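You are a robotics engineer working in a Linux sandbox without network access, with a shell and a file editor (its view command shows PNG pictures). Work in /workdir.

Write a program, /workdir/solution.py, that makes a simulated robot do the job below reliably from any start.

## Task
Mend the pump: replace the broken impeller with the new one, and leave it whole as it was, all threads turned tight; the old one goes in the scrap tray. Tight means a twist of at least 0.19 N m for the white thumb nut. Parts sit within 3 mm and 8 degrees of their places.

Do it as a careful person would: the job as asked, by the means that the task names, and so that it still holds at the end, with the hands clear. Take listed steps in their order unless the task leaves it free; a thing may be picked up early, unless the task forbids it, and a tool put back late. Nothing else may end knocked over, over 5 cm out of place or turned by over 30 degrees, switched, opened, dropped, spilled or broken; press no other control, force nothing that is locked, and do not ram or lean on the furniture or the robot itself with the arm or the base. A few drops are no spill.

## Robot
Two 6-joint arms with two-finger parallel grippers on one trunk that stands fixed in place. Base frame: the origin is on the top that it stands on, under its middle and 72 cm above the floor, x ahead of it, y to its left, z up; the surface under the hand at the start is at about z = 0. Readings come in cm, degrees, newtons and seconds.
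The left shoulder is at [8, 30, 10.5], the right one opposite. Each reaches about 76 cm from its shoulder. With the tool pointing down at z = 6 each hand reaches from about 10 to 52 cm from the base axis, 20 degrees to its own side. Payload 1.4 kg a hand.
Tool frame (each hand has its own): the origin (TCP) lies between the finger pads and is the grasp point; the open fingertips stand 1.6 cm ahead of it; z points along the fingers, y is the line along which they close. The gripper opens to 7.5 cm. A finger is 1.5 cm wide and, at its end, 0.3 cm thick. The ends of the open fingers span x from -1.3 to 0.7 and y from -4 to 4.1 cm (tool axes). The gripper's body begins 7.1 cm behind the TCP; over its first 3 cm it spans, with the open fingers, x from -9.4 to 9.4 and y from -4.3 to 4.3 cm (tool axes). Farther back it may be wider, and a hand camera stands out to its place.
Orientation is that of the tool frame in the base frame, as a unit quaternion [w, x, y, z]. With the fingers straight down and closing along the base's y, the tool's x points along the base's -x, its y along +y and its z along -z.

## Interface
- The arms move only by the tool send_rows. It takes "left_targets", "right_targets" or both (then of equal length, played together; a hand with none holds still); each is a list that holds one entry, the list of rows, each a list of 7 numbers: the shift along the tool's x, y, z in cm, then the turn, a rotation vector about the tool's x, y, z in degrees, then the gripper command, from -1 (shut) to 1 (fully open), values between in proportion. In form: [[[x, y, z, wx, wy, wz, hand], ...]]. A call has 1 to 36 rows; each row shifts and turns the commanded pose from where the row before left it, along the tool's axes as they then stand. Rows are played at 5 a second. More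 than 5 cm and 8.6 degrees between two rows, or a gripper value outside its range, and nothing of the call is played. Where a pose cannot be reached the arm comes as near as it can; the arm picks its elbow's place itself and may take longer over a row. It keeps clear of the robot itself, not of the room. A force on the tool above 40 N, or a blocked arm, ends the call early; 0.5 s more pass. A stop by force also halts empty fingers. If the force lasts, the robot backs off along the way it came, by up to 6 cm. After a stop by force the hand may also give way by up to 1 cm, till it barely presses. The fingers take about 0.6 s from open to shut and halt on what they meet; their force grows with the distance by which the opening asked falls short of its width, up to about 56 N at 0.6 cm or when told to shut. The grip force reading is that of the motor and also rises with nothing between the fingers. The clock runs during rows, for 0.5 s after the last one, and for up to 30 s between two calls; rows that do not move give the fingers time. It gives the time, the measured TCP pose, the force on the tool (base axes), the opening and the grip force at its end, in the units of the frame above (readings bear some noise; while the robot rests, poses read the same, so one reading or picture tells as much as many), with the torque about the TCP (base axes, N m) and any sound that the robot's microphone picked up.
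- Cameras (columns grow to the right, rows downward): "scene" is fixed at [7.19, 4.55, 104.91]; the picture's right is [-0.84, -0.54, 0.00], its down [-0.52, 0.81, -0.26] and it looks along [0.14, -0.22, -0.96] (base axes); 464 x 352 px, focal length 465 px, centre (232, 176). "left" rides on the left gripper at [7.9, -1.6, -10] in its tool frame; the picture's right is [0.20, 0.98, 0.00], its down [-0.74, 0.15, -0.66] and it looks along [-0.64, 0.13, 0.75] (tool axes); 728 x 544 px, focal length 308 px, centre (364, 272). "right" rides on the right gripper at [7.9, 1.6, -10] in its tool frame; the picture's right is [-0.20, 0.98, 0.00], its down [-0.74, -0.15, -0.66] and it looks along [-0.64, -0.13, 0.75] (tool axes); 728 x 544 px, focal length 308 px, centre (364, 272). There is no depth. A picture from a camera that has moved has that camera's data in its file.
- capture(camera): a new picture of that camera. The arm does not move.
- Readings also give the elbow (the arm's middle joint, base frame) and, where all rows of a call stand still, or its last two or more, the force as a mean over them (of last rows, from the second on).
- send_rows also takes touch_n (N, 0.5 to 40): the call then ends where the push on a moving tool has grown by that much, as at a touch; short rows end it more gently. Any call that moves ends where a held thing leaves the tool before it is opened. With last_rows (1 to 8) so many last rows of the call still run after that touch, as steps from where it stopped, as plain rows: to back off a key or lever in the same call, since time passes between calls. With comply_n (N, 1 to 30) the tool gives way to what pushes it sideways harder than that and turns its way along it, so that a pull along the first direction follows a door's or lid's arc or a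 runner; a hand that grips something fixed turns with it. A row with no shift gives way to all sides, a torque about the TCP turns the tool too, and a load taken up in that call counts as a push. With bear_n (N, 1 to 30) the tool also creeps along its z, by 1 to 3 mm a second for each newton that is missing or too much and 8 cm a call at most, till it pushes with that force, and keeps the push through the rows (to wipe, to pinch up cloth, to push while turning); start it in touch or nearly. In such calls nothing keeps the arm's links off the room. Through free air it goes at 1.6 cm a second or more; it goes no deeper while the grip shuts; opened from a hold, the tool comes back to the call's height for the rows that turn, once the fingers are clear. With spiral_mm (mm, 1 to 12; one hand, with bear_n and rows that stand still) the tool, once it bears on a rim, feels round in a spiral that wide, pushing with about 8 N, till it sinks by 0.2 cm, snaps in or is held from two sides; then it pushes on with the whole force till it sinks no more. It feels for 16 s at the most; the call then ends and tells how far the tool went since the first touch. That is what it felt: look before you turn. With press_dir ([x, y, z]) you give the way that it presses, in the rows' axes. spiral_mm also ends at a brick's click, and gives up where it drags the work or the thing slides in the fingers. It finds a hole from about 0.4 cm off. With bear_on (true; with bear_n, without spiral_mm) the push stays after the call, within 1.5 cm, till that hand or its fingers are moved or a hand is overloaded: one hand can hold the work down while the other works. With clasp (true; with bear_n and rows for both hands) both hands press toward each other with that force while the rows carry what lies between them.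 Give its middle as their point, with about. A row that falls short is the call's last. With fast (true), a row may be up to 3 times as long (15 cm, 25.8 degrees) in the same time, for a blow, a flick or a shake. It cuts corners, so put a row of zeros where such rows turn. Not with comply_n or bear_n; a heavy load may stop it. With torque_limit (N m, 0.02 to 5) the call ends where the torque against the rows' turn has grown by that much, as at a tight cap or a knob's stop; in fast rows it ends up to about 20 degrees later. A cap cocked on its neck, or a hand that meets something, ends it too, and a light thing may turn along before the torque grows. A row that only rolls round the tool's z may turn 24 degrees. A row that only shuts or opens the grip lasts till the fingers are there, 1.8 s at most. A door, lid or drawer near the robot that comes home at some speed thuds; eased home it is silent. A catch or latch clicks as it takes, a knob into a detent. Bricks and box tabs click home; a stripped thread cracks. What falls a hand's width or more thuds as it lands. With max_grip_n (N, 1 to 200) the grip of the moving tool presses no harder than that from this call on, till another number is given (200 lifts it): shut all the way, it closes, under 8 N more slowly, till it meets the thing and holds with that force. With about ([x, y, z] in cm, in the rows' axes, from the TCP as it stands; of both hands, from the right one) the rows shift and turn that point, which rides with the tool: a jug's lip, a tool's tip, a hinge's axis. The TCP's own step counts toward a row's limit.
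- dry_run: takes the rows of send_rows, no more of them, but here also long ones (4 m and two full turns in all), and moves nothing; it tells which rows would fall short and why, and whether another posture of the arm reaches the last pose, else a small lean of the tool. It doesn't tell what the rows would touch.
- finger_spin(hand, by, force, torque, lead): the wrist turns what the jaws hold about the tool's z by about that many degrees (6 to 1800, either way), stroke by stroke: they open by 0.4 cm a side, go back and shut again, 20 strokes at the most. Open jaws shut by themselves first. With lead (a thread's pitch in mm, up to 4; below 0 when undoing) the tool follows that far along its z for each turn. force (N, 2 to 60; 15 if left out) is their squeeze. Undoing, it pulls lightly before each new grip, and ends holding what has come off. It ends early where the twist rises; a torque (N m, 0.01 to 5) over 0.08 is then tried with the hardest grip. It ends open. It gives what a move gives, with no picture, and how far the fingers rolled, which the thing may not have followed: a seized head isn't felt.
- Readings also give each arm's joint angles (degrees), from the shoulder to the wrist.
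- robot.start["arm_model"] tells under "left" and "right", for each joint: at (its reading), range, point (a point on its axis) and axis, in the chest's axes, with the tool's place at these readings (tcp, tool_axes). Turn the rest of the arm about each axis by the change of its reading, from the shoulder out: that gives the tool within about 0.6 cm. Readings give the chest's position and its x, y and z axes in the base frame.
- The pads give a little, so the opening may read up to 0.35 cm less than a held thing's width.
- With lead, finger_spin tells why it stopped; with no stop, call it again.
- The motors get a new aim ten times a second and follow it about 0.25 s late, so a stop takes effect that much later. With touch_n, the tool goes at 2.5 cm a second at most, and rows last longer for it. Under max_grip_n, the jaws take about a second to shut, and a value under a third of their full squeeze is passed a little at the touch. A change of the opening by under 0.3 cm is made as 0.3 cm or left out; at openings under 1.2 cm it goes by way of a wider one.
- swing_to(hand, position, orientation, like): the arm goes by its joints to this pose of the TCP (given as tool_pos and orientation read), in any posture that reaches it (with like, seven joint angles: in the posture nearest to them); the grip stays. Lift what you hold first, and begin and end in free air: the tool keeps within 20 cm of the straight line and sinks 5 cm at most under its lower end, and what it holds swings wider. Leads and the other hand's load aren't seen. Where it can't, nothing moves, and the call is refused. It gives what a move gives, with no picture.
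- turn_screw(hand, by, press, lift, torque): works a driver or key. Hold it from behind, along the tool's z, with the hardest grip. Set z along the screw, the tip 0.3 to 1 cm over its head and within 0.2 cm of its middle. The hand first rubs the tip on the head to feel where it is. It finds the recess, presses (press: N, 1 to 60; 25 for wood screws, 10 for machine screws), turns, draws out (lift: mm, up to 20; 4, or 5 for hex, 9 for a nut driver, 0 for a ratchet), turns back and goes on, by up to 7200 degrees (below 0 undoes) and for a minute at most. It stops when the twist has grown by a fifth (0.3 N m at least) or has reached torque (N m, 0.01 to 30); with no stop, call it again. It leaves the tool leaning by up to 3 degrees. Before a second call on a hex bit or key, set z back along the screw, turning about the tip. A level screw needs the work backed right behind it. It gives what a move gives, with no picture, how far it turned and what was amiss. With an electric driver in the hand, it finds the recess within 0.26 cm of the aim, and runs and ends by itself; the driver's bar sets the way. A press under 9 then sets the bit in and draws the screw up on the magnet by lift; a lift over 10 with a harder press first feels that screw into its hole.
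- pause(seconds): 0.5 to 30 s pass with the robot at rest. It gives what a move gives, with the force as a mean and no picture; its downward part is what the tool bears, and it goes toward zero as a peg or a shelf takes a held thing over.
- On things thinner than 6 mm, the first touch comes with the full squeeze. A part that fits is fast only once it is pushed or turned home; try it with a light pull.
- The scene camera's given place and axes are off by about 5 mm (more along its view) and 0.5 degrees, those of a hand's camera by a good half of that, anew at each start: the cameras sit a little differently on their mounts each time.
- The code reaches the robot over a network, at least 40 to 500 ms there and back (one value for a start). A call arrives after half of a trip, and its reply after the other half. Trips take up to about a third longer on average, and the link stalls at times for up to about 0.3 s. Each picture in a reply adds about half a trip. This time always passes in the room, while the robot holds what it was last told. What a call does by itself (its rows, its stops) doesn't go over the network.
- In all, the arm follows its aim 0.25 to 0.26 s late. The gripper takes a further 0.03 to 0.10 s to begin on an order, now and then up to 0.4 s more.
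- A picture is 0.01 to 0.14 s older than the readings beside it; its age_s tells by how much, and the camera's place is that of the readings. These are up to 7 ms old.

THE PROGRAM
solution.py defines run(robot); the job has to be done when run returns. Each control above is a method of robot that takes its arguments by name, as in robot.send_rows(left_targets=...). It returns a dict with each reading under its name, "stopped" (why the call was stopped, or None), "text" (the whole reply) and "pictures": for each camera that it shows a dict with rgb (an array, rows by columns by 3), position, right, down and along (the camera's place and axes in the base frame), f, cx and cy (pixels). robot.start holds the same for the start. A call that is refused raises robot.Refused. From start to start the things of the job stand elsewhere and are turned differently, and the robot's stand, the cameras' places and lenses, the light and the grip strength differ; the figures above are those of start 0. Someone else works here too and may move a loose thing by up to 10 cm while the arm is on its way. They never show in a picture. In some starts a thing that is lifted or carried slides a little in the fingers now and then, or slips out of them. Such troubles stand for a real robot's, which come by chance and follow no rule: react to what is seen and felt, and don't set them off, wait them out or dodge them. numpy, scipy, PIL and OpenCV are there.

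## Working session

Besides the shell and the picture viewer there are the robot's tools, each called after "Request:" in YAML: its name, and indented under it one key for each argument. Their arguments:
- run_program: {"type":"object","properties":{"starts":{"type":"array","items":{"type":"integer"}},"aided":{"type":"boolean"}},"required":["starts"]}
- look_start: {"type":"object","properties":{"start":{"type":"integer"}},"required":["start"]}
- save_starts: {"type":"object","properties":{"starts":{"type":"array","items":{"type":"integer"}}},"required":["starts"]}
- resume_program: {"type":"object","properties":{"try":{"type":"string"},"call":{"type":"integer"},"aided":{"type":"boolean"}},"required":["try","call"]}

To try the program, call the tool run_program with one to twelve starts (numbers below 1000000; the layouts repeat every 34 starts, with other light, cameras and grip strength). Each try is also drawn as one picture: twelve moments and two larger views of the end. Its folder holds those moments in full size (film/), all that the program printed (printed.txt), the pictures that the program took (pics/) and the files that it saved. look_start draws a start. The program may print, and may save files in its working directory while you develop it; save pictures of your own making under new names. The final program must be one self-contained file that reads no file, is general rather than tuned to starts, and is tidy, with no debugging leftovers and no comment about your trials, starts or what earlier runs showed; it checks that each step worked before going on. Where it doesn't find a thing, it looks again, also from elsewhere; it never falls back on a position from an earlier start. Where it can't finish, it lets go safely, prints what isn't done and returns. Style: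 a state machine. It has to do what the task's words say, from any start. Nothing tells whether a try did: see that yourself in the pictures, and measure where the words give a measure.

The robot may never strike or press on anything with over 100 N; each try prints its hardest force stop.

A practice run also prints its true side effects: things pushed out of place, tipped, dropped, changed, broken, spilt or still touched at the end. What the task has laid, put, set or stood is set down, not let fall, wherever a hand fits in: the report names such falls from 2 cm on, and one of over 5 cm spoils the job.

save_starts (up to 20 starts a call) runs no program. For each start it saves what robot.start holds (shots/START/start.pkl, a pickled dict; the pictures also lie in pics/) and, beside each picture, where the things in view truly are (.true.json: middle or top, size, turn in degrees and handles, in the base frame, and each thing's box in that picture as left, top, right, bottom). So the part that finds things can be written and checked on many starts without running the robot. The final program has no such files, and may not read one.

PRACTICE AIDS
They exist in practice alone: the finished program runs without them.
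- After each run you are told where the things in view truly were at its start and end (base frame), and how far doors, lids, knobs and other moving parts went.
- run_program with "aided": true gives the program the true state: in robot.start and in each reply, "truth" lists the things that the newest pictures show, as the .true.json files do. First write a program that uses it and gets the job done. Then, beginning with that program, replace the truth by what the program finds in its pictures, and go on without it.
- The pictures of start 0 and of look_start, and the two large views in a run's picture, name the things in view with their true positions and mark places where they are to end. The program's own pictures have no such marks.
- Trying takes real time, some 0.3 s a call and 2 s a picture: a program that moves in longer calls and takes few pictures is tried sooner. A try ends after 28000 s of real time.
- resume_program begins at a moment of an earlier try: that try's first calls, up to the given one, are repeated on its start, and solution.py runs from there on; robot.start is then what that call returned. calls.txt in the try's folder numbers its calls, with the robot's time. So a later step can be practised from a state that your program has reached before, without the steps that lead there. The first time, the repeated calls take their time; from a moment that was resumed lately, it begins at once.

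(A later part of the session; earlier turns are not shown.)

```bash
cd /workdir && cat src/f3_fitter.py
```

```text
# ---------------------------------------------------------------- work on the pump

class Fitter(Handler):
    """It also takes the parts off the pump and fits them on again."""

    THREAD = 6 * 360  # degrees from a nut's seat to the end of its stud
    PITCH = 0.1
    TIGHT = 0.40      # N m as read; the wrist's own friction is about 0.07 of it

    def back_off(self):
        """Take the hand straight up from where a step has failed. A part that sticks in the pump is left there."""
        arm, part = self.arm, self.load
        if not part:
            arm.go(min(arm.gap + 1.5, 7.5))
        elif norm((arm.tool @ part.held - self.bench.pump @ part.seat)[:3, 3]) < part.entry + 0.3:
            if not self.draws(0.35):
                self.leave_in_pump()
        rise = self.bench.passing_height(self.grip[:2, 3]) + self.hang - self.grip[2, 3]
        if rise > 0:
            self.move(shifted(arm.tool, (0, 0, rise)), 2, shift=0.5, touch_n=15)

    # ---- the cover, the cap and the impellers

    def take_out(self, part):
        """Draw a part straight up out of the pump. For a cap that sits tight, the other hand holds the pump down."""
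        arm, bench = self.arm, self.bench
        z, clear = part.seat[2, 3] + part.hold, 13.0 + part.hold
        yaws = [self.outward(bench.pump[:3, 3]) + roll for roll in self.ROLLS]
        yaws = [yaw for yaw in yaws if self.can_reach(bench.pump[:2, 3], (z, clear), yaw)]
        if not yaws:
            raise Trouble(f"the {part.name} is out of reach")
        roomy = (yaw for yaw in yaws if self.other.way_to_rim(gripping(*bench.pump[:2, 3], z, yaw)))
        yaw = next(roomy, yaws[0]) if part is bench.cap else yaws[0]
        arm.go(part.width + 2.0)
        self.come_over((0, 0), bench.ceiling, yaw)
        self.glide(gripping(*bench.pump[:2, 3], z + 1, yaw), 3, shift=1.5)
        self.see_pump()
        x, y, floor = bench.pump[:3, 3]
        arm.settle(gripping(x, y, floor + z + part.proud, yaw), 0.12, 1.0)
        self.shut_on(part, shifted(bench.pump @ part.seat, (0, 0, part.proud)))
        part.proud = 0.0
        free = self.draws(0.35)
        if not free and part is bench.cap:
            with self.other.holding_pump_down():
                free = self.draws(0.7)
        if not free:
            self.leave_in_pump()
            raise Trouble(f"the {part.name} does not come out")
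        self.glide(gripping(x, y, floor + clear, yaw), 3, shift=0.6)
        self.see_load(arm.look())

    def draws(self, give):
        """Pull the load up, a little harder each time; whether it came free before the pump gave by this much."""
        arm, before = self.arm, self.arm.tool
        for lift in np.arange(0.7, 2.1, 0.15):
            stop = self.move(shifted(before, (0, 0, lift)), 2, shift=0.25)
            went, pull = (arm.tool - before)[:3, 3], -arm.force[2]
            log("drawn", arm)
            if pull < 9 and went[2] > 0.4:
                return True
            if stop or pull > 32 or (pull > 9 and norm(went) > give):
                break
        self.move(before, 2, shift=0.3)
        return False

    def bearing_depth(self, tool):
        """By how many steps the arm can bear down from this pose."""
        commands = (shifted(tool, k * downward(tool)) for k in range(1, 7))
        return len(list(takewhile(lambda command: self.arm.attains(command, 1) is not None, commands)))

    def way_to_rim(self, other_tool):
        """Tool poses that lay the shut fingers on the housing's rim, between two studs and clear of the other arm."""
        pump, obstacle = self.bench.pump, self.other.arm.body(self.other.arm.solve(other_tool))
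        options = []
        for turn, lean, roll in product(range(-50, 51, 10), (55, 64, 73), (-90, -72, 72, 90)):
            yaw = self.outward(pump[:3, 3]) + turn
            tips = shifted(upright(*polar(-2.7, yaw), RIM, yaw), pump[:3, 3]) @ pose(turn=(0, -lean, 0))
            tool = tips @ FLIP @ pose((0, 0, -1.6), (0, 0, roll))
            aside = min(norm(apply(inv(pump) @ tool, (-1.2, 0, -1.4))[:2] - stud) for stud in STUDS)
            if aside > 2.3 and (room := self.room(tool, obstacle)) > 1.5:
                options.append((min(room, 3.5) + 2 * min(aside, 3.5) + abs(roll) / 90 + self.bearing_depth(tool), tool))
        for _, tool in sorted(options, key=lambda option: -option[0]):
            back = tool @ pose((0, 0, -8))
            outlook = shifted(back, (0, 0, max(17.5 - (back @ self.arm.mount)[2, 3], 1.2)))
            way = [*self.curve(self.folded_pose(self.widest), outlook), shifted(tool @ pose((0, 0, -3)), (0, 0, 1.2))]
            if all(self.room(step, obstacle) > 1.5 for step in way[::-1]):
                return [*way, tool]
        return None

    def pump_from_aside(self):
        """The pump's pose as this arm reads it, by a look from the side."""
        view, pump, shape = self.arm.look(), self.bench.pump, self.bench.pump_outline()
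        turns = spread_over(tilt=range(-8, 9, 2), yaw=range(-6, 7, 4))
        fits = []
        for depth in view.depths(apply(pump, shape.middle), sorted(range(-4, 5), key=abs)):
            if not fits or best_of(fits).score < 0.68:
                fits.append(view.find(shape, pump, (3, 3, 3, 8, 8, 8), 110, [depth + turn for turn in turns], 5))
        fit = best_of(fits)
        log("aside", view, fit)
        log("  off by", displacement(pump, fit.place, shape.middle))
        if fit.score < 0.5 or norm(displacement(pump, fit.place, shape.middle)[:3]) > 6:
            raise Trouble(f"the {self.arm.side} camera does not find the pump's rim")
        return fit.place

    def pump_from_near(self, seen):
        """The same by a second look, from beside the rim."""
        view, shape = self.arm.look(), self.bench.pump_outline()
        steps = [depth + turn for depth in view.depths(apply(seen, shape.middle), (-0.7, 0, 0.7))
                 for turn in spread_over(tilt=(-1.5, 0, 1.5))]
        fit = view.find(shape, seen, (1, 1, 1, 2, 2, 2), 30, steps, 8)
        log("near", view, fit)
        log("  off by", displacement(seen, fit.place, shape.middle))
        return fit.place if fit.score > 0.55 else seen

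    def bear_down(self, rim):
        """Press the fingers, which stand over this pose, onto the rim. The wrist gives, and the tips stay put."""
        arm, command = self.arm, shifted(rim, (0, 0, 0.3))
        for _ in range(10):
            self.glide(command, 2, shift=0.5)
            log("holding", (offset(rim, arm.tool), (arm.tool - rim)[:3, 3], arm.force))
            *aside, rise = (arm.tool - rim)[:3, 3]
            if rise < -1.8:
                raise Trouble("the fingers have missed the pump's rim")
            command = shifted(command, downward(arm.tool) - 0.6 * np.array([*aside, 0]))
            if arm.force[2] > 12 or arm.attains(command, 1) is None:
                break

    @contextmanager
    def holding_pump_down(self):
        """Press on the housing's rim with the shut fingers, while the other hand pulls."""
        arm, way = self.arm, self.way_to_rim(self.other.arm.read)
        if way is None:
            raise Trouble("there is no room to hold the pump down")
        self.swing_folded(self.widest)
        near, rim = (inv(self.bench.pump) @ tool for tool in way[-2:])
        del way[-2:]
        try:
            self.glide(0.0, *way, 4, turn=14)
            pump = self.pump_from_aside()
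            way.append(pump @ near)
            self.glide(way[-1], 4, shift=1.5)
            rim = self.pump_from_near(pump) @ rim
            way += [shifted(rim, (0, 0, 1.2)), rim]
            self.glide(way[-2], 2, shift=1.5)
            self.bear_down(rim)
            yield
        finally:
            reached = np.argmin([norm((arm.tool - tool)[:3, 3]) for tool in way])
            first, *rest = way[max(reached - 1, 0)::-1]
            self.glide(first, 2, shift=1)
            self.glide(*rest, self.folded_pose(self.widest), 7.5, turn=14)
            self.park()

    def come_over(self, point, z, yaw):
        """Bring the empty hand over a point of the pump, as a picture from there shows it."""
        for _ in range(3):
            spot = apply(self.bench.pump, (*point[:2], 0))[:2]
            self.travel(gripping(*spot, z, yaw))
            self.see_pump(learn=True)
            if norm(apply(self.bench.pump, (*point[:2], 0))[:2] - spot) < 1.0:
                return
        raise Moved("the pump does not stay in its place")

    def over(self, goal, height):
        """The tool pose that holds the load this high over a pose in the pump."""
        return shifted(self.bench.pump @ goal, (0, 0, height)) @ inv(self.load.held)

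    def height_over(self, goal):
        return float((self.arm.tool @ self.load.held - self.bench.pump @ goal)[2, 3])

    def bring(self):
        """Carry the load over its seat; gives the nearest pose in the pump in which it fits."""
        part, bench = self.load, self.bench
        seat = bench.pump @ part.seat
        facing = yaw_of(gripping(0, 0, 0, self.outward(seat[:3, 3])) @ part.held) - yaw_of(seat)
        goals = [part.seat @ upright(0, 0, 0, facing + wrap(-facing, part.period) + k * part.period)
                 for k in (0, -1, 1, -2, 2, -3, 3)]
        top = bench.ceiling - part.seat[2, 3]
        goal = next((g for g in goals if self.is_free(self.over(g, 0)) and self.is_free(self.over(g, top))), goals[0])
        outside = [tool for tool in self.best_route(self.over(goal, top))
                   if norm((tool @ part.held - bench.pump)[:2, 3]) > part.radius + 7]
        if outside and not part.small:
            self.travel(outside[-1], 2)
            self.check_load()
        self.travel(self.over(goal, top))
        self.see_pump(self.check_load(), learn=True)
        return goal

    def line_up(self, goal):
        """Hold the load over its stud or shaft, by pictures that show both, and lower it till they meet."""
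        arm, entry = self.arm, self.load.entry
        self.glide(self.over(goal, entry + 1.1), 2, shift=1.5)
        for _ in range(3):
            arm.settle(self.over(goal, entry + 0.8), 0.1)
            self.see_pump(self.check_load())
            log("lined", (offset(self.bench.pump @ goal, arm.tool @ self.load.held), arm.reply["clock"]))
            error = self.over(goal, entry) @ inv(arm.tool)
            if norm((error @ arm.tool - arm.tool)[:2, 3]) < 0.3 and norm(turn_of(error)) < 1.0:
                break
        self.sink(goal, entry + 0.35)
        self.see_pump(self.check_load())
        log("lined", (offset(self.bench.pump @ goal, arm.tool @ self.load.held), arm.reply["clock"]))
        self.sink(goal, entry - 0.2)
        log("sunk", (offset(self.bench.pump @ goal, arm.tool @ self.load.held), arm.force))

    def sink(self, goal, height):
        """Lower the load in small steps, each of which also steers it back over the goal."""
        arm = self.arm
        for _ in range(8):
            *aside, rise = (self.over(goal, height) - arm.tool)[:3, 3]
            if norm(aside) > 1.2:
                raise Trouble(f"the {self.load.name} is no longer over its place")
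            if rise > -0.08 or arm.force[2] > 7:
                break
            self.move(shifted(arm.aim, (*(0.7 * np.array(aside)), -0.17 if norm(aside) < 0.2 else -0.05)), 2)

    def press(self, goal, force, seconds, **options):
        """Push the load straight down; gives its height over the goal."""
        self.arm.push(force, seconds, **options)
        self.check_grip()
        log("press", self.arm)
        log("height", round(self.height_over(goal), 2))
        return self.height_over(goal)

    def enter(self, goal, holds=lambda: True):
        """Bring the load down onto its stud or shaft, feeling round for it if need be; whether it went on, and holds.

        A picture misjudges depth most. Where the load lands beside its hole, the height of landing tells by how much.
        """
        part = self.load
        self.line_up(goal)
        height = landed = self.press(goal, 5, 1.4)
        if landed > part.inside:
            height = self.press(goal, 8, 1, spiral_mm=6)
        if height < max(part.inside, landed - 0.18) and holds():
            return True
        part.misjudged += np.clip(part.entry - landed, -0.3, 0.3)
        self.move(shifted(self.arm.aim, (0, 0, 0.9)), 2, shift=0.3)
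        return False

    def fit_in(self, push):
        """Put the load on its shaft or studs and push it home. The cap has to be heard to snap in."""
        part, goal = self.load, self.bring()
        self.arm.heard = ""

        def is_down():
            return "snap" in self.arm.heard if part is self.bench.cap else self.height_over(goal) < 0.4

        if not any(self.enter(goal) for _ in range(4)):
            raise Trouble(f"the {part.name} does not go on")
        self.press(goal, push, 1.5 + 0.6 * self.height_over(goal))
        if not is_down():
            self.press(goal, min(push + 6, 30), 1, spiral_mm=4)
        if not is_down():
            raise Trouble(f"the {part.name} does not go home")
        self.leave_in_pump()

    def leave_in_pump(self):
        part, arm = self.load, self.arm
        part.fitted, part.berth, self.load = True, None, None
        arm.go(part.width + 1.6, 1, shifted(arm.aim, (0, 0, part.height - part.hold + 0.8)), 4, shift=1.5)

    def is_home(self, part):
        """See from over a fitted part how far it stands proud of its seat."""
        view = self.arm.look()
        self.see_pump(view)
        seat, steps = self.bench.pump @ part.seat, spread_over(z=np.arange(-0.2, part.entry + 0.4, 0.1))
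        fit = view.find(part.outline, seat, (0.05, 0.05, 1, 1, 1, 3), 0, steps)
        log("seated", view, fit)
        log("proud", offset(seat, fit.place))
        part.missed = fit.score < 0.45
        part.proud = 0.0 if part.missed else max(offset(seat, fit.place)[2], 0.0)
        return not part.missed and part.proud < 0.2

    def look_at_seat(self, part):
        """See whether a part that was missed is in the pump after all; if not, it is lost."""
        spot = (self.bench.pump @ part.seat)[:2, 3]
        yaw = self.best_yaw(spot, [self.bench.ceiling])
        self.arm.go(7.5)
        self.come_over(part.seat[:2, 3], self.bench.ceiling, self.outward(spot) if yaw is None else yaw)
        self.is_home(part)
        if part.missed:
            part.place, part.fitted, part.lost, part.fallen = self.bench.pump @ part.seat, False, True, True

    # ---- the thumb nuts

    def stud(self, nut):
        """The point at which the fingertips hold a nut on its stud."""
        rise = self.PITCH * np.clip(nut.undone, 0, self.THREAD) / 360
        return apply(self.bench.pump @ nut.seat, (0, 0, nut.hold + rise))

    def swing(self, nut):
        """The least, middle and greatest yaw at which the hand can turn a nut on its stud."""
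        centre = self.stud(nut)
        middle = self.best_yaw(centre, (8.7, 13.8))
        if middle is None:
            raise Trouble(f"{nut.name} is out of reach")
        ends = []
        for way in (-10, 10):
            yaw = middle
            while abs(yaw + way - self.outward(centre)) < 101 and self.can_reach(centre, (8.7, 10.6), yaw + way):
                yaw += way
            ends.append(yaw)
        if ends[1] - ends[0] < 30:
            raise Trouble(f"there is no room to turn {nut.name}")
        return ends[0], middle, ends[1]

    def yaw_about(self, centre):
        """The hand's yaw, counted from the direction of a point from the arm's foot."""
        return self.outward(centre) + wrap(yaw_of(self.grip) - self.outward(centre))

    def arc(self, centre, z, yaw, rate, start=None):
        """Tool poses round an upright line to this height and yaw, from the hand's own or the start's."""
        start = start or (self.grip[2, 3], self.yaw_about(centre))
        count = int(np.ceil(abs(yaw - start[1]) / rate + 1e-6))
        return [gripping(*centre[:2], *step) for step in np.linspace(start, (z, yaw), count + 1)[1:]]

    def stroke(self, nut, start, end, look=False, rate=14, **options):
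        """Turn the open hand to the yaw start, grip the nut and turn it to the yaw end; gives why it stopped."""
        centre = self.stud(nut)
        ready = [3.9, *self.arc(centre, centre[2], start, 22), 2]
        if look:
            self.glide(*ready, 2, turn=24)
            self.see_pump()
            centre = self.stud(nut)
            ready = [gripping(*centre, start)]
        rise = self.PITCH * (end - start) / 360
        turning = [*self.arc(centre, centre[2] + rise, end, rate, (centre[2], start)), 1]
        if options:
            self.glide(*ready, 0.0, turn=24)
            stop = self.move(*turning, turn=rate + 0.4, **options)
        else:
            stop = self.glide(*ready, 0.0, *turning, turn=24)
        log("stroke", self.arm)
        nut.missed = abs(self.arm.gap - nut.width) > 0.35
        if nut.missed:
            raise Trouble(f"the fingers did not get {nut.name}")
        nut.undone = max(nut.undone + self.yaw_about(centre) - start, 0.0)
        return stop

    def comes_off(self):
        """Pull on the gripped nut, a little more each time; whether it follows."""
        before, aim = self.grip[2, 3], self.arm.aim
        for lift in (0.45, 0.7, 0.95, 1.2, 1.45):
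            self.move(shifted(aim, (0, 0, lift + before - (aim @ inv(LEANING))[2, 3])), 2, shift=0.25)
            log("pull", self.arm)
            if self.arm.force[2] < -6:
                break
            if self.grip[2, 3] - before > 0.55:
                return True
        self.move(aim)
        return False

    def reach_down_to(self, nut, middle, yaw):
        """Bring the open fingers round a nut on its stud, at this yaw."""
        self.arm.go(4.0)
        self.come_over(nut.seat[:2, 3], 12.5, middle)
        centre = self.stud(nut)
        self.glide(*self.arc(centre, 10.8, yaw, 20), 2, turn=24)
        self.glide(gripping(*centre, yaw), 1, shift=1)

    def unscrew(self, nut):
        """Turn a nut off its stud and lift it."""
        low, middle, high = self.swing(nut)
        self.reach_down_to(nut, middle, low)
        for count in range(int(1.5 * self.THREAD / (high - low))):
            self.stroke(nut, low, high, look=count % 4 == 1)
            if nut.undone > self.THREAD - 280 and self.comes_off():
                break
        else:
            raise Trouble(f"{nut.name} does not come off")
        nut.fitted, nut.undone, self.load = False, self.THREAD, nut
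        nut.held = nut.gripped = inv(LEANING) @ upright(0, 0, -nut.hold)
        centre, z = self.stud(nut), self.grip[2, 3] + 0.5
        self.glide(gripping(*centre[:2], z, high), *self.arc(centre, 13.8, middle, 14, (z, high)), 1, turn=24)

    def start_thread(self):
        """Set the nut in the hand on its stud and turn it till it holds."""
        nut, arm = self.load, self.arm
        low, middle, high = self.swing(nut)
        start, end = min(middle + 60, high), max(middle - 60, low)

        def holds():
            axis = pose((arm.tool @ nut.held)[:3, 3])
            turns = [upright(0, 0, self.PITCH * angle / 360 - 0.1, angle)
                     for angle in np.linspace(0, end - start, int((start - end) / 12) + 1)]
            self.move(*(axis @ turn @ inv(axis) @ arm.aim for turn in turns), 1, turn=24)
            log("started", arm)
            return not self.comes_off()

        self.bring()
        for _ in range(4):
            self.glide(*self.arc(self.stud(nut), 10.8, start, 14), 2, turn=24)
            facing = yaw_of(arm.tool @ nut.held) - yaw_of(self.bench.pump)
            if self.enter(nut.seat @ upright(0, 0, 0, facing), holds):
                nut.fitted, nut.berth, nut.undone, self.load = True, None, self.THREAD + end - start, None
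                return
        raise Trouble(f"{nut.name} does not take its thread")

    def run_down(self, nut):
        """Turn a started nut till it bears on the cover."""
        low, _, high = self.swing(nut)
        for count in range(int(1.5 * self.THREAD / (high - low))):
            rate = 8 if nut.undone - (high - low) < 320 else 14
            if self.stroke(nut, high, low, count % 4 == 0, rate, torque_limit=0.25):
                log("undone", round(nut.undone))
                return
        raise Trouble(f"{nut.name} does not come to its seat")

    def tighten(self, nut):
        """Turn a seated nut on in small steps till the wrist feels it tight."""
        arm = self.arm
        low, middle, high = self.swing(nut)
        start = min(max(middle + 20, low + 70), high)
        self.stroke(nut, start, start - 4, rate=4)
        centre = self.stud(nut)
        for yaw in np.arange(start - 8, low - 1, -3.0):
            self.move(gripping(*centre, yaw), 1)
            log("twist", arm)
            if arm.torque[2] > self.TIGHT:
                break
        else:
            raise Trouble(f"{nut.name} does not get tight")
        arm.go(4.0, 1, gripping(*centre[:2], centre[2] + 2.2, yaw), 4, shift=1.5)
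```

```bash
cd /workdir && cat src/g_job.py; sed -n 130,215p src/d_arm.py
```

```text
# ---------------------------------------------------------------- the job, as a state machine

class Job:
    """Each state is a method that does one step, checks it and gives the next state.

    When a step fails, the recovery states bring hands and parts into order and then take it up again.
    """

    TRIES = 7

    def __init__(self, robot):
        self.robot, self.bench = robot, Bench()
        self.workers = [Fitter(Arm(robot, side), self.bench) for side in ("right", "left")]
        self.main, self.helper = self.workers
        self.main.other, self.helper.other = self.helper, self.main
        self.done = set()           # the parts that are where they are to end
        self.surveyed = False       # whether the pump and the trays are known to be where they were seen
        self.state = self.survey
        self.step = self.fetch_spare  # the state of the job itself that is due
        self.failures = 0

    def run(self):
        while self.state:
            log("STATE", self)
            try:
                working = self.state == self.step
                self.state = self.state()
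                if working:
                    self.step, self.failures = self.state, 0
            except Exception as trouble:
                log("TRACE", trouble)
                print(f"{self.state.__name__}: {trouble}")
                self.surveyed &= not isinstance(trouble, Moved)
                self.failures += 1
                self.state = self.back_off if self.failures < self.TRIES else self.give_up

    def use(self, worker):
        """Make way for an arm."""
        worker.other.park()
        worker.unfold()
        worker.check_camera()
        return worker

    def fetch(self, part, worker, for_pump=True):
        """Have an arm pick a part up; if it lies beyond that arm's reach, the other sets it nearer."""
        self.bring_near(part, worker)
        self.use(worker).pick_up(part, for_pump)

    def bring_near(self, part, worker):
        able = [w for w in self.workers if part.standing and w.reaches(part.spot, part)]
        if worker not in able and (able or not worker.takes(part)):
            self.use(worker.other).pick_up(part, for_pump=False)
            worker.other.lay_down(worker)

    # ---- getting ready

    def look(self):
        return View(self.robot.capture(camera="scene")["pictures"]["scene"])

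    def survey(self):
        """Find the things on the table, moving the arms where they hide one."""
        bench, first = self.bench, self.bench.leaflet is None or self.bench.shelf is None
        missing = [bench.find_pump, bench.scrap.find, bench.spares.find] + [bench.find_leaflet] * first
        for worker, inward in [(None, 0), *((worker, inward) for inward in (0, 30, 60) for worker in self.workers)]:
            if worker and (worker.arm.side == "right" or bench.shelf is not None):
                worker.stand_by(inward, 20)
            for look in [self.look] + ([worker.arm.look] if inward else []):
                view = look()
                missing = [find for find in missing if not find(view)]
                if first:
                    bench.place_shelf()
                if not missing:
                    return self.get_ready
        raise Moved("the pump, the leaflet or a tray is not to be seen")

    def get_ready(self):
        """Give the pump to the nearer arm, and calibrate that arm on it."""
        bench, from_afar = self.bench, self.bench.pump
        self.main, self.helper = sorted(self.workers, key=lambda w: norm(bench.pump[:2, 3] - w.arm.base))
        for worker in self.workers:
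            worker.waiting = worker.arm.body(worker.arm.solve(worker.folded_pose(worker.rest_azimuth)))
        self.use(self.main).calibrate()
        shift = (*(bench.pump - from_afar)[:2, 3], 0)
        for tray in (bench.scrap, bench.spares):
            tray.place = shifted(tray.place, shift) if norm(shift) < 3.5 else tray.place
        if bench.new.gripped is None:
            bench.new.place = bench.spares.place @ pose((0, 0, Tray.FLOOR))
        self.surveyed = True
        return self.put_in_order

    def scrap_spot(self, worker):
        """A spot in the scrap tray that this arm reaches, or None."""
        centre = self.bench.scrap.place[:2, 3]
        spots = (centre - polar(nearer, worker.outward(centre)) for nearer in (0, 2))
        return next((spot for spot in spots if worker.reaches(spot, self.bench.old)), None)

    def fetch_spare(self):
        """Get the new impeller within the main arm's reach, and plan where the other parts will lie."""
        bench = self.bench
        self.bring_near(bench.new, self.main)
        self.use(self.main)
        if self.scrap_spot(self.main) is None:
            self.main.free_spot(bench.old, self.helper)
        for part in (bench.cover, *bench.nuts, bench.cap):
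            self.main.free_spot(part)
            log("berth", part.berth)
        return self.take_off_nut

    # ---- taking the pump apart

    def take_off_nut(self):
        nut = next((nut for nut in self.bench.nuts if nut.fitted), None)
        if nut is None:
            return self.take_off_cover
        self.use(self.main).unscrew(nut)
        self.main.lay_down()
        return self.take_off_nut

    def lay_aside(self, part, other=None):
        if part.fitted:
            self.use(self.main).take_out(part)
            self.main.lay_down(other)

    def take_off_cover(self):
        self.lay_aside(self.bench.cover)
        return self.take_off_cap

    def take_off_cap(self):
        self.lay_aside(self.bench.cap)
        return self.scrap_old_impeller

    def scrap_old_impeller(self):
        old, tray = self.bench.old, self.bench.scrap
        worker = next((w for w in (self.main, self.helper) if self.scrap_spot(w) is not None), None)
        if worker is None:
            raise Moved("the scrap tray is out of reach")
        if worker is self.helper:
            self.lay_aside(old, self.helper)
        if old.fitted:
            self.use(worker).take_out(old)
        elif not tray.holds(old):
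            self.fetch(old, worker, for_pump=False)
        for _ in range(3):
            if worker.load:
                spot = self.scrap_spot(worker)
                if spot is None or not tray.find(worker.hold_over(spot)):
                    raise Moved("the scrap tray is not where it was")
                if outside_box(tray.place, (*spot, 0), 2.8, 2.8) < 0:
                    worker.set_down(spot)
        if worker.load or not tray.holds(old):
            raise Trouble("the old impeller is not in the scrap tray")
        self.done.add(old)
        return self.fit_new_impeller

    # ---- putting it together

    def put_on(self, part, push):
        if part.fitted:
            self.use(self.main).take_out(part)
            self.main.lay_down()
        self.fetch(part, self.main)
        self.main.fit_in(push)
        if not self.main.is_home(part):
            raise Trouble(f"the {part.name} is not home")
        self.done.add(part)

    def fit_new_impeller(self):
        self.put_on(self.bench.new, 8)
        return self.fit_cap

    def fit_cap(self):
        self.put_on(self.bench.cap, 28)
        return self.fit_cover

    def fit_cover(self):
        self.put_on(self.bench.cover, 8)
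        return self.screw_on_nut

    def screw_on_nut(self):
        nut = next((nut for nut in self.bench.nuts if nut not in self.done), None)
        if nut is None:
            return self.stand_clear
        main = self.use(self.main)
        if nut.fitted and self.failures > 2:
            main.unscrew(nut)
            main.lay_down()
        if nut.fitted:
            main.reach_down_to(nut, *main.swing(nut)[1:])
        else:
            self.fetch(nut, main)
            main.start_thread()
        main.run_down(nut)
        main.tighten(nut)
        if not main.is_home(nut) and nut.undone > 300:
            raise Trouble(f"{nut.name} is not home")
        self.done.add(nut)
        return self.screw_on_nut

    def stand_clear(self):
        for worker in self.workers:
            worker.park()
        print("The pump is mended.")

    # ---- when a step has failed

    def back_off(self):
        for worker in self.workers:
            if worker.arm.checked and not worker.folded:
                worker.back_off()
        return self.put_in_order if self.surveyed else self.survey

    def put_in_order(self):
        """Empty the hands, find any lost part, and take it out of the way if it lies on the pump or in a tray."""
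        bench = self.bench
        for worker in self.workers:
            if worker.load:
                self.use(worker).lay_down()
        for part in bench.parts:
            if part.fitted and part.missed and part not in self.done:
                self.use(self.main).look_at_seat(part)
            if part.lost:
                workers = sorted(self.workers, key=lambda w: w.parked)
                if not any(self.use(worker).search(part) for worker in workers):
                    raise Trouble(f"the {part.name} is not to be found")
            tray = {bench.old: bench.scrap, bench.new: bench.spares}.get(part)
            if not part.fallen or bench.floor(part.spot) == 0 or (tray and tray.holds(part)):
                continue
            if part in bench.nuts and part.standing and norm((bench.pump @ part.seat)[:2, 3] - part.spot) < 0.6:
                part.fitted, part.undone, part.place, part.fallen = True, Fitter.THREAD, None, False
                self.use(self.main).unscrew(part)
            else:
                self.fetch(part, self.main, for_pump=False)
            self.main.lay_down()
        return self.step

    def give_up(self):
        """Set down what the hands hold, take them away and say what is left to do."""
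        for worker in self.workers:
            if not worker.arm.checked:
                continue
            with suppress(Exception):
                if worker.load:
                    worker.back_off()
                if worker.load:
                    worker.lay_down()
            with suppress(Exception):
                if worker.load:
                    worker.let_down(self.bench.floor(worker.grip[:2, 3]))
                worker.back_off()
                worker.park()
        left = [part.name for part in self.bench.parts if part not in self.done]
        print(f"Stopped at {self.step.__name__}. Not done: {', '.join(left) or 'taking the hands away'}.")


def run(robot):
    Job(robot).run()
        self.sightings.append((view.joints, inv(view.correction) @ place @ middle, floor + middle[2, 3], weights))
        rows = [np.diag(1 / np.array([1.5] * 6 + [0.2, 1.0, 1.5, 1.5, 0.7, 0.3] + [3.0, 3.0, 6.0]))]
        values = [np.zeros(15)]
        for joints, seen, height, weights in self.sightings:
            first = self.sightings[0][1] if weights[0] else seen
            level = upright(*first[:2, 3], height, yaw_of(first))
            slope = np.hstack([self.sensitivity(joints, seen[:3, 3]), -np.eye(6)[:, [0, 1, 5]]])
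            rows.append(slope * weights[:, None])
            values.append(np.concatenate([(level - seen)[:3, 3], turn_of(level @ inv(seen))]) * weights)
        self.errors = np.linalg.lstsq(np.vstack(rows), np.concatenate(values), rcond=None)[0][:12]
        change = self.correction(view.joints) @ inv(view.correction)
        view.camera, view.tool, view.correction = change @ view.camera, change @ view.tool, change @ view.correction
        return change @ place

    # ---- pictures

    def look(self):
        picture = self.robot.capture(camera=self.side)["pictures"][self.side]
        view = View(picture, self.tool @ self.mount, self.tool, self.gap)
        view.joints, view.correction = self.joints, self.correction(self.joints)
        return view

    def prospect(self, tool):
        """What a picture would take in from this tool pose."""
        return View(self.robot.start["pictures"][self.side], tool @ self.mount, tool, 7.5)

    def find_fingers(self):
        """Measure how the camera sits on the hand, from the open fingers' outline."""
        picture = self.robot.capture(camera=self.side)["pictures"][self.side]
        given = self.given_mount
        view = View(picture, given)
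        steps = [(*(given[:3, 2] * d), 0, 0, 0) for d in np.arange(-0.9, 1, 0.3)]
        shape = finger_outline(self.mirror)
        fit = view.find(shape, np.eye(4), (0.5, 0.5, 0.5, 0.01, 0.01, 0.01), 19, steps)
        log("fingers", (round(fit.score, 2), fit.place[:3, 3]))
        if fit.score > 0.7:
            self.mount, self.checked = shifted(given, -fit.place[:3, 3]), True

    # ---- motion

    def rows(self, steps, shift, turn):
        """Rows from the present command on. A step is a pose, an opening (float) or a wait (int)."""
        rows, here, hand = [], self.command, self.hand
        for step in steps:
            if isinstance(step, int):
                rows += [[0.0] * 6 + [hand]] * step
            elif isinstance(step, float):
                hand = round(float(np.clip(step / 3.75 - 1, -1, 1)), 2)
                rows.append([0.0] * 6 + [hand])
            else:
                start, whole = here, offset(here, self.as_read(step)[0])
                count = int(np.ceil(max(norm(whole[:3]) / shift, norm(whole[3:]) / turn, 1e-6)))
                for k in range(1, count + 1):
                    row = np.round(offset(here, start @ pose(whole[:3] * k / count, whole[3:] * k / count)), 2)
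                    rows.append([*map(float, row), hand])
                    here = here @ pose(row[:3], row[3:])
        return rows

    def go(self, *steps, shift=3.0, turn=8.0, **options):
        """Play the steps, with straight lines between poses; gives why it stopped, or None."""
        rows = self.rows(steps, shift, turn)
        if turn > 8.5:
            options["fast"] = True
        for first in range(0, len(rows), 36):
            part = rows[first:first + 36]
            reply = self.note(self.robot.send_rows(**{self.side + "_targets": [part]}, **options))
            for row in part:
                self.command = self.command @ pose(row[:3], row[3:6])
            self.hand = part[-1][6]
            stop = reply["stopped"] or next((key for key in reply if "out of reach" in key), None)
            if stop:
                self.command = self.read.copy()
                return stop
        return None

    def push(self, force, seconds, **options):
        """Bear straight down. That leaves the command just under the tool, and aside with it if it felt round."""
        here, under = (self.as_read(shifted(self.tool, (0, 0, z)))[0] for z in (0, -1))
        down = [round(float(value), 3) for value in offset(here, under)[:3]]
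        if not self.go(int(5 * seconds), bear_n=force, press_dir=down, **options):
            went = (self.read - self.command)[:3, 3] * (1 if "spiral_mm" in options else (0, 0, 1))
            self.command = shifted(self.command, went - (0, 0, force / self.STIFFNESS))

    def trim(self):
        """In free air the tool rests close to its command; if it doesn't, take up the command from the reading."""
        lag = offset(self.read, self.command)
```

```bash
cd /workdir && cat dev/hook.py | head -80; cat dev/xa.py; ls runs/032_start467 | head -5; grep -n "STATE\|TRACE" runs/032_start467/log.txt | cut -c1-170 | tail -32
```

```text
import pickle as _pk
np.set_printoptions(suppress=True,precision=2,linewidth=220)
def f6(T): return '(%.2f %.2f %.2f | %.1f %.1f %.1f)'%(*T[:3,3],*(np.degrees([np.arctan2(-T[1,2],abs(T[2,2])),np.arctan2(T[0,2],abs(T[2,2]))])),yaw_of(T if T[2,2]>0 else T@FLIP))
_STD=('clock','left_','right_','chest','text','truth','pictures','stopped',"right joints","left joints")
def st(a,tag=''):
    r=a.reply; ex={k:v for k,v in r.items() if not k.startswith(_STD)}
    print(f"{tag} t={r['clock']} #{_N[0]} tool={f6(a.tool)} F={a.force} Tq={a.torque} gap={a.gap} gf={r[a.side+'_finger_force']} J={a.joints[[3,5]]} stop={r['stopped']} {ex or ''}")
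_N=[0]; _LOG=[]
class Spy:
    def __init__(s,r): s._r=r; s.start=r.start; s.Refused=r.Refused; s.truth=r.start.get('truth')
    def __getattr__(s,n):
        f=getattr(s._r,n)
        def g(**k):
            _N[0]+=1; o=f(**k)
            _pk.dump((_N[0],n,k,{a:b for a,b in o.items() if a not in('pictures','text')},{c:{a:b for a,b in p.items() if a!='rgb'} for c,p in o.get('pictures',{}).items()}),open('calls.pk','ab'))
            if o.get('truth'): s.truth=o['truth']
            return o
        return g
def tr(robot,*names):
    print('   truth:','; '.join(f"{t['name']} {t['centre']} y{t['yaw']} t{t.get('tilt')}" for t in robot.truth if 'centre' in t and any(n in t['name'] for n in names)))
def draw(v,items,sc=2):
    im=cv2.resize(v.rgb,None,fx=sc,fy=sc,interpolation=cv2.INTER_CUBIC)
    for o,T in items:
        _,u,n=v.trace(o,T)
        for p in u: cv2.circle(im,(int(round((p[0]+.5)*sc-.5)),int(round((p[1]+.5)*sc-.5))),1,(255,0,255),-1)
    return im
def keep(v,tag,**k):
    _pk.dump(dict(picture=dict(rgb=v.rgb,f=v.f,cx=v.centre[0]+.5,cy=v.centre[1]+.5),camera=v.camera,tool=v.tool,gap=v.gap,**k),open(f'v{_N[0]:03d}_{tag}.pkl','wb'))
    cv2.imwrite(f'v{_N[0]:03d}_{tag}.png',v.rgb[...,::-1])
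def loadv(f):
    d=_pk.load(open(f,'rb')); return View(d['picture'],d['camera'],d['tool'],d['gap']),d
def save(n,im): cv2.imwrite(n,im[...,::-1])
_SPY=[None]
def _spy(): return _SPY[0]
Spy.__reduce_ex__=lambda s,p:(_spy,())
def tshort(names=None,near=None):
    T=_SPY[0].truth or []
    return ' '.join(f"{t['name'].split()[-1] if 'impeller' not in t['name'] else t['name'][:3]}{t['centre']}y{t['yaw']:.0f}t{t.get('tilt')}".replace(', ',',') for t in T if 'centre' in t and 'leaflet' not in t['name'] and (near is None or norm(np.array(t['centre'][:2])-near[:2])<3.0))
KEEP=[True]
def log(tag,x=None,fit=None,shape=None):
    if isinstance(x,View):
        print(f"  #{_N[0]} see {tag} {fit.score:.2f} n={fit.count} {f6(fit.place)} | {tshort(near=fit.place[:3,3])}" if fit else f"  #{_N[0]} pic {tag}")
        if KEEP[0]: keep(x,tag.replace(' ','_'),P=fit.place if fit else None)
    elif isinstance(x,Arm):
        r=x.reply; G=x.tool@inv(LEANING); C=x.aim@inv(LEANING)
        ex={k:v for k,v in r.items() if not k.startswith(_STD)}
        print(f"  #{_N[0]} t={r['clock']} {tag} {f6(G)} lag={C[:3,3]-G[:3,3]} F={x.force} Tz={x.torque[2]} gap={x.gap} {(r['stopped'] or '')[:70]} {ex or ''} | {tshort(near=G[:3,3])}")
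    elif isinstance(x,Exception):
        if not isinstance(x,Trouble):
            import traceback; print('BUG',traceback.format_exc())
    elif type(x).__name__=='Job':
        print(f"== {x.state.__name__} #{_N[0]} t={x.main.arm.reply['clock']}"); checkpoint(x,x.state.__name__,False)
    else: print(f"  #{_N[0]} {tag}",'' if x is None else x)
def checkpoint(obj,tag,say=True):
    import sys,types
    m=sys.modules['sol']=types.ModuleType('sol')
    for n,o in list(globals().items()):
        if isinstance(o,(type,types.FunctionType)) and o.__module__ in('<run_path>','sol'): o.__module__='sol'; setattr(m,n,o)
    _pk.dump((obj,_N[0]),open(f'state_{_N[0]:03d}_{tag}.pk','wb'))
def restore(robot,blob):
    import base64,zlib,io
    class U(_pk.Unpickler):
        def find_class(s,m,n): return globals()[{'Worker':'Fitter'}.get(n,n)] if m=='sol' else super().find_class(m,n)
    obj,_N[0]=U(io.BytesIO(zlib.decompress(base64.b64decode(blob)))).load(); return obj
def upgrade(job):
    for w in job.workers: w.arm.robot.start['pictures'].setdefault(w.arm.side,next(iter(w.arm.robot.start['pictures'].values()),None))
    for w in job.workers:
        a=w.arm
        if not hasattr(a,'datum'):
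            ahead=pointing_down(*(a.base+(34,0)),11.4,0); a.datum=a.influence(a.solve(ahead),ahead[:3,3])*np.c_[[1,1,0,0,0,0]]
        if 'folded' not in vars(w): w.folded=w.parked
        if not hasattr(a,'checked'):
            a.checked=a.mount is not None; a.mount=a.given_mount if a.mount is None else a.mount
            w.waiting=a.body(a.solve(w.folded_pose(w.rest_azimuth)))
    return job
import sys as _sys
def run(robot):
    _out=_sys.stdout; f=open('log.txt','w')
    class Tee:
        def write(s,t): f.write(t); f.flush(); s.buf+=t; *L,s.buf=s.buf.split('\n'); [_out.write(l[:200]+'\n') for l in L if not l.startswith(('  ','=='))]
        def flush(s): pass
    t=_sys.stdout=Tee(); t.buf=''
    robot=_SPY[0]=Spy(robot); job=None
    if 'BLOBS' in globals() and robot.start['clock']>1:
        key=min(BLOBS,key=lambda c:abs(c-robot.start['clock'])); job=restore(robot,BLOBS[key]); B=Bench()
        for p,q in zip(job.bench.parts,B.parts):
            for k,v in vars(q).items():
                if k not in ('fitted','berth','place','held','gripped','lost','fallen','undone','proud','period') or not hasattr(p,k): setattr(p,k,v)
        for p,q in ((job.bench.scrap,B.scrap),(job.bench.spares,B.spares)): p.height,p.coloured=q.height,q.coloured
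        upgrade(job)
    job=job or Job(robot)
    if 'TRIES' in globals(): Job.TRIES=TRIES
    try: experiment(job,robot) if 'experiment' in globals() else job.run()
    finally: _sys.stdout=_out
calls.pk
calls.txt
film
film.png
log.txt
```

View /workdir/runs/032_start467/film.png

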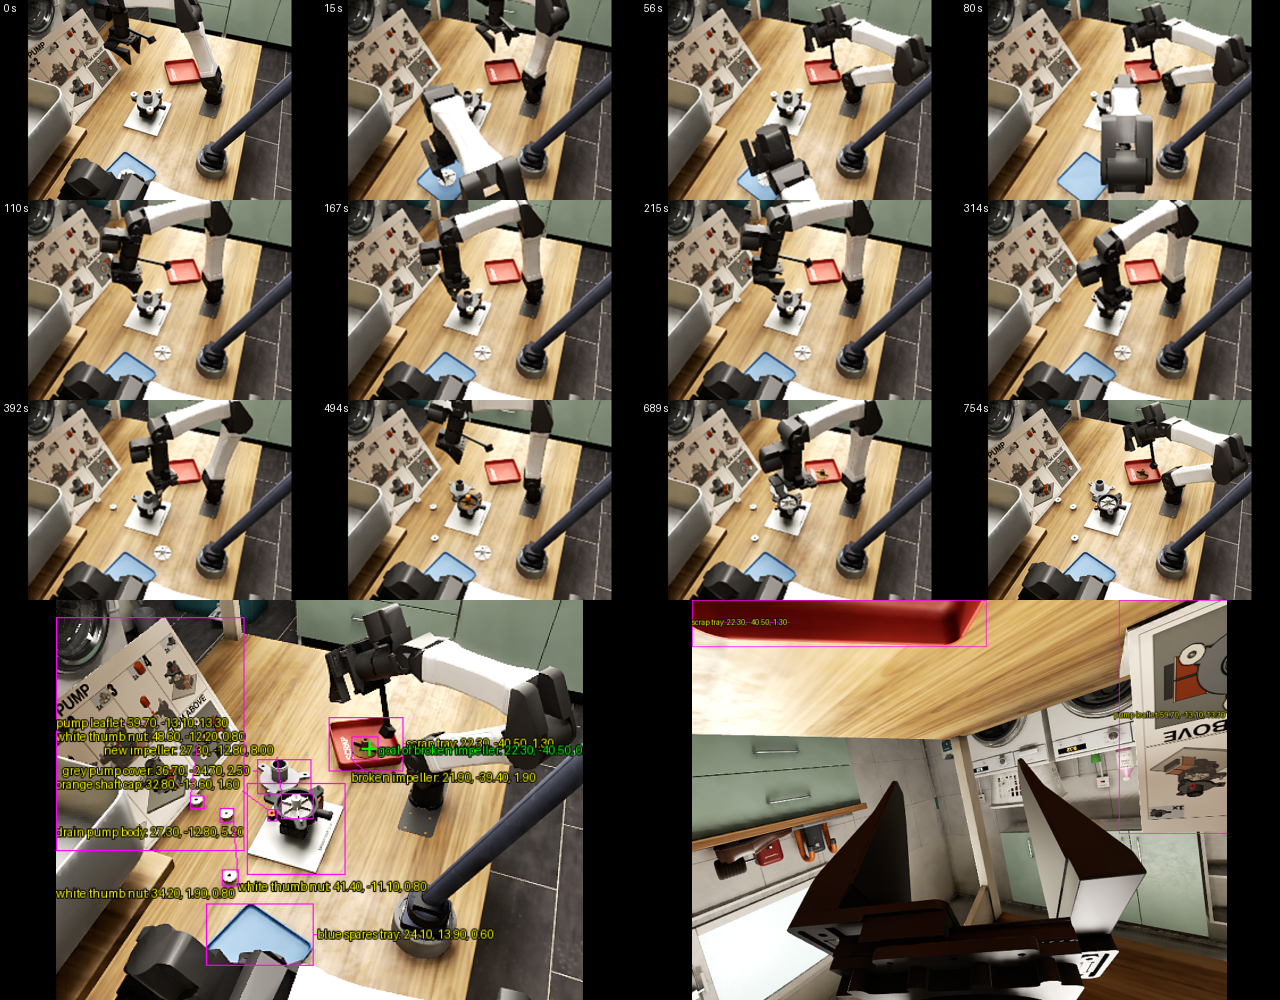

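```bash
cd /workdir && grep -n "^==\|^[a-z]" runs/032_start467/log.txt | cut -c1-120 | tail -24; awk '/== take_off_cap/{f=1} f' runs/032_start467/log.txt | grep -n "cap\|shut\|drop\|touch\|load\|firm\|slid" | cut -c1-260 | head -70
```

```text
152:== scrap_old_impeller #181 t=540.9
167:== fit_new_impeller #198 t=574.8
196:== fit_cap #227 t=628.2
202:fit_cap: the fingers did not get the cap
203:== back_off #236 t=644.3
204:== put_in_order #238 t=650.1
205:== fit_cap #238 t=650.1
213:fit_cap: the cap slipped out of the fingers
214:== back_off #248 t=667.6
215:== put_in_order #249 t=668.8
227:put_in_order: the fingers do not get at the cap
228:== back_off #260 t=700.5
229:== put_in_order #261 t=700.5
230:put_in_order: the fingers do not get at the cap
231:== back_off #261 t=700.5
232:== put_in_order #262 t=700.5
233:put_in_order: the fingers do not get at the cap
234:== back_off #262 t=700.5
235:== put_in_order #263 t=700.5
236:put_in_order: the fingers do not get at the cap
237:== back_off #263 t=700.5
238:== put_in_order #264 t=700.5
239:put_in_order: the fingers do not get at the cap
240:== give_up #264 t=700.5
1:== take_off_cap #164 t=507.8
2:  #167 see pump 0.85 n=227 (27.61 -12.86 0.09 | -0.1 -0.2 -88.9) | body[27.3,-12.8,5.2]y-89t0 cap[27.3,-12.8,10.3]y-89t0 bro[27.3,-12.8,8.0]y-89t0
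3:  #169 see pump 0.90 n=196 (27.52 -12.78 0.06 | 0.1 -0.1 -88.8) | body[27.3,-12.8,5.2]y-89t0 cap[27.3,-12.8,10.3]y-89t0 bro[27.3,-12.8,8.0]y-89t0
4:  #172 t=523.6 shut (27.46 -12.86 9.91 | -0.1 0.3 38.6) lag=[ 0.15 -0.03 -0.02] F=[1.9 1.6 1.8] Tz=0.01 gap=1.59   | body[27.3,-12.8,5.2]y-89t0 cap[27.3,-12.8,10.3]y-89t0 bro[27.3,-12.8,8.0]y-89t0
5:  #173 t=525.4 drawn (27.47 -12.76 10.51 | -0.6 0.4 39.0) lag=[-0.03 -0.11  0.1 ] F=[ 0.3 -0.9 -3.2] Tz=0.02 gap=1.59  {'heard': 'pop'} | body[27.3,-12.8,5.2]y-89t0 cap[27.3,-12.7,10.9]y-89t1 bro[27.3,-12.8,8.0]y-89t0
6:  #175 see load 0.77 n=31 (27.75 -12.54 13.03 | -0.1 -0.4 -88.4) | body[27.3,-12.8,5.2]y-89t0 cap[27.5,-12.5,13.8]y-89t0 bro[27.3,-12.8,8.0]y-89t0
7:  #175   firm (0.68, 0.7, array([ 0.04,  0.03, -0.05, -0.01,  0.01, -0.  ]))
8:  #177 see load 0.90 n=30 (40.55 -2.82 2.44 | -0.7 -0.0 -29.4) | cap[40.3,-2.6,2.9]y-30t1
9:  #177   firm (0.74, 0.77, array([ 0.  , -0.19,  0.16,  0.01,  0.01, -0.  ]))
10:  #179 t=537.9 touch (40.57 -2.54 0.53 | -1.0 -0.2 98.1) lag=[0. 0. 0.] F=[-4.1 -2.9 -0.8] Tz=0.02 gap=1.59 stopped in row 10 (right hand): the force on the tool changed by as mu  | cap[40.4,-2.6,0.8]y-30t1
12:  #181 see cap 0.93 n=54 (40.55 -2.51 0.25 | 0.0 0.0 -29.4) | cap[40.4,-2.6,0.8]y-30t0
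16:  #189 t=555.2 shut (27.52 -12.83 8.24 | 0.2 0.3 38.7) lag=[ 0.21 -0.16 -0.04] F=[-0.1 -0.2  3.5] Tz=-0.03 gap=1.68   | body[27.3,-12.8,5.2]y-89t0 bro[27.3,-12.8,8.0]y-89t0
18:  #192 see load 0.70 n=69 (27.72 -12.75 12.68 | 0.3 -0.2 -89.0) | body[27.3,-12.8,5.2]y-89t0 bro[27.4,-12.7,14.3]y-89t1
19:  #192   firm (0.53, 0.55, array([ 0.03,  0.02, -0.11, -0.  ,  0.03,  0.  ]))
20:  #194 see load 0.74 n=69 (21.72 -39.31 2.82 | -0.3 0.5 -98.3) | bro[21.9,-39.4,4.4]y-98t1 tray[22.3,-40.5,1.3]y-60t0
21:  #194   firm (0.58, 0.6, array([ 0.  , -0.01, -0.07,  0.07,  0.01, -0.01]))
26:  #196 t=572.2 touch (21.77 -39.26 2.18 | 0.4 1.2 29.4) lag=[0. 0. 0.] F=[-1.2 -0.8  1.6] Tz=0.01 gap=1.68 stopped in row 11 (right hand): the force on the tool changed by as mu  | bro[21.9,-39.3,2.0]y-98t1 tray[22.3,-40.5,1.3]y-60t0
31:  #205 t=591.3 shut (16.82 1.36 1.97 | -0.1 -0.1 61.1) lag=[-0.08  0.15  0.06] F=[0.3 2.4 2.5] Tz=-0.01 gap=1.61   | new[16.7,1.0,1.5]y-137t0
32:  #208 see load 0.64 n=113 (22.44 -3.03 12.92 | 0.2 -0.8 38.4) | new[22.1,-3.3,14.3]y-142t1
33:  #208   firm (0.48, 0.49, array([-0.02,  0.01, -0.02, -0.02, -0.01, -0.23]))
34:  #210 see load 0.64 n=112 (27.91 -12.73 13.05 | 0.0 -0.6 30.2) | body[27.3,-12.8,5.2]y-89t0 new[27.5,-12.9,14.6]y-150t1
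35:  #210   firm (0.47, 0.5, array([ 0.09,  0.11, -0.1 , -0.02,  0.03, -0.78]))
37:  #213 see load 0.65 n=114 (27.40 -12.91 11.42 | -0.4 -0.3 31.2) | body[27.3,-12.8,5.2]y-89t0 new[27.3,-13.1,12.9]y-150t1
38:  #213   firm (0.46, 0.48, array([-0.05,  0.  ,  0.02, -0.06,  0.02, -0.41]))
41:  #216 see load 0.58 n=116 (27.45 -12.59 11.12 | 0.0 0.0 31.8) | body[27.3,-12.8,5.2]y-89t0 new[27.3,-12.8,12.6]y-149t1
42:  #216   firm (0.42, 0.45, array([-0.06, -0.  ,  0.04, -0.05,  0.02, -0.5 ]))
45:  #220 see load 0.58 n=114 (27.48 -12.62 10.55 | 0.0 0.0 31.8) | body[27.3,-12.8,5.2]y-89t0 new[27.3,-12.8,12.0]y-150t1
46:  #220   firm (0.44, 0.46, array([-0.05, -0.01,  0.03, -0.04,  0.  , -0.47]))
57:== fit_cap #227 t=628.2
59:  #230 see cap 0.70 n=54 (40.52 -3.03 0.24 | 0.0 0.0 -29.3) | cap[40.4,-2.6,0.8]y-30t0
61:  #232 see cap 0.57 n=54 (40.48 -3.21 0.24 | 0.0 0.1 -29.3) | cap[40.4,-2.6,0.8]y-30t0
62:  #236 t=644.3 shut (40.47 -3.29 0.73 | 0.0 0.1 98.8) lag=[-0.13  0.14 -0.55] F=[-2.8 -2.1  4.2] Tz=-0.04 gap=0.0   | cap[40.1,-2.5,0.8]y-25t0
63:fit_cap: the fingers did not get the cap
66:== fit_cap #238 t=650.1
68:  #241 see cap 0.75 n=55 (39.91 -2.68 0.23 | 0.0 0.0 -29.3) | cap[39.8,-2.4,0.8]y-25t0
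71:  #243 see cap 0.93 n=54 (39.86 -2.30 -0.15 | 0.0 0.0 -29.3) | cap[39.8,-2.4,0.8]y-25t0
72:  #246 t=662.7 shut (39.92 -2.36 0.15 | -0.0 0.2 97.7) lag=[-0.14 -0.11 -0.3 ] F=[-3.9 -3.1 -0.3] Tz=0.0 gap=1.61   | cap[39.9,-2.3,0.8]y-25t0
73:  #248 t=667.6 dropped (29.41 -10.91 13.36 | -0.2 0.1 49.5) lag=[0. 0. 0.] F=[ 0.1  0.7 -0.6] Tz=-0.02 gap=0.0 stopped in row 11 (right hand): the held thing left the tool; the comm {'heard': 'thud'} | body[27.3,-12.8,5.2]y-89t0 new[27.3,-12.8,8.0]y-150t0
74:fit_cap: the cap slipped out of the fingers
84:  #254 see search 0.67 n=54 (33.19 -13.24 1.54 | -0.0 0.0 -77.5) | cap[32.8,-13.6,1.6]y113t180
87:  #256 see search 0.96 n=54 (32.98 -13.37 2.17 | 0.0 -0.0 -77.5) | cap[32.8,-13.6,1.6]y113t180
88:put_in_order: the fingers do not get at the cap
91:put_in_order: the fingers do not get at the cap
94:put_in_order: the fingers do not get at the cap
97:put_in_order: the fingers do not get at the cap
100:put_in_order: the fingers do not get at the cap
102:Stopped at fit_cap. Not done: thumb nut 1, thumb nut 2, thumb nut 3, cover, cap.
```

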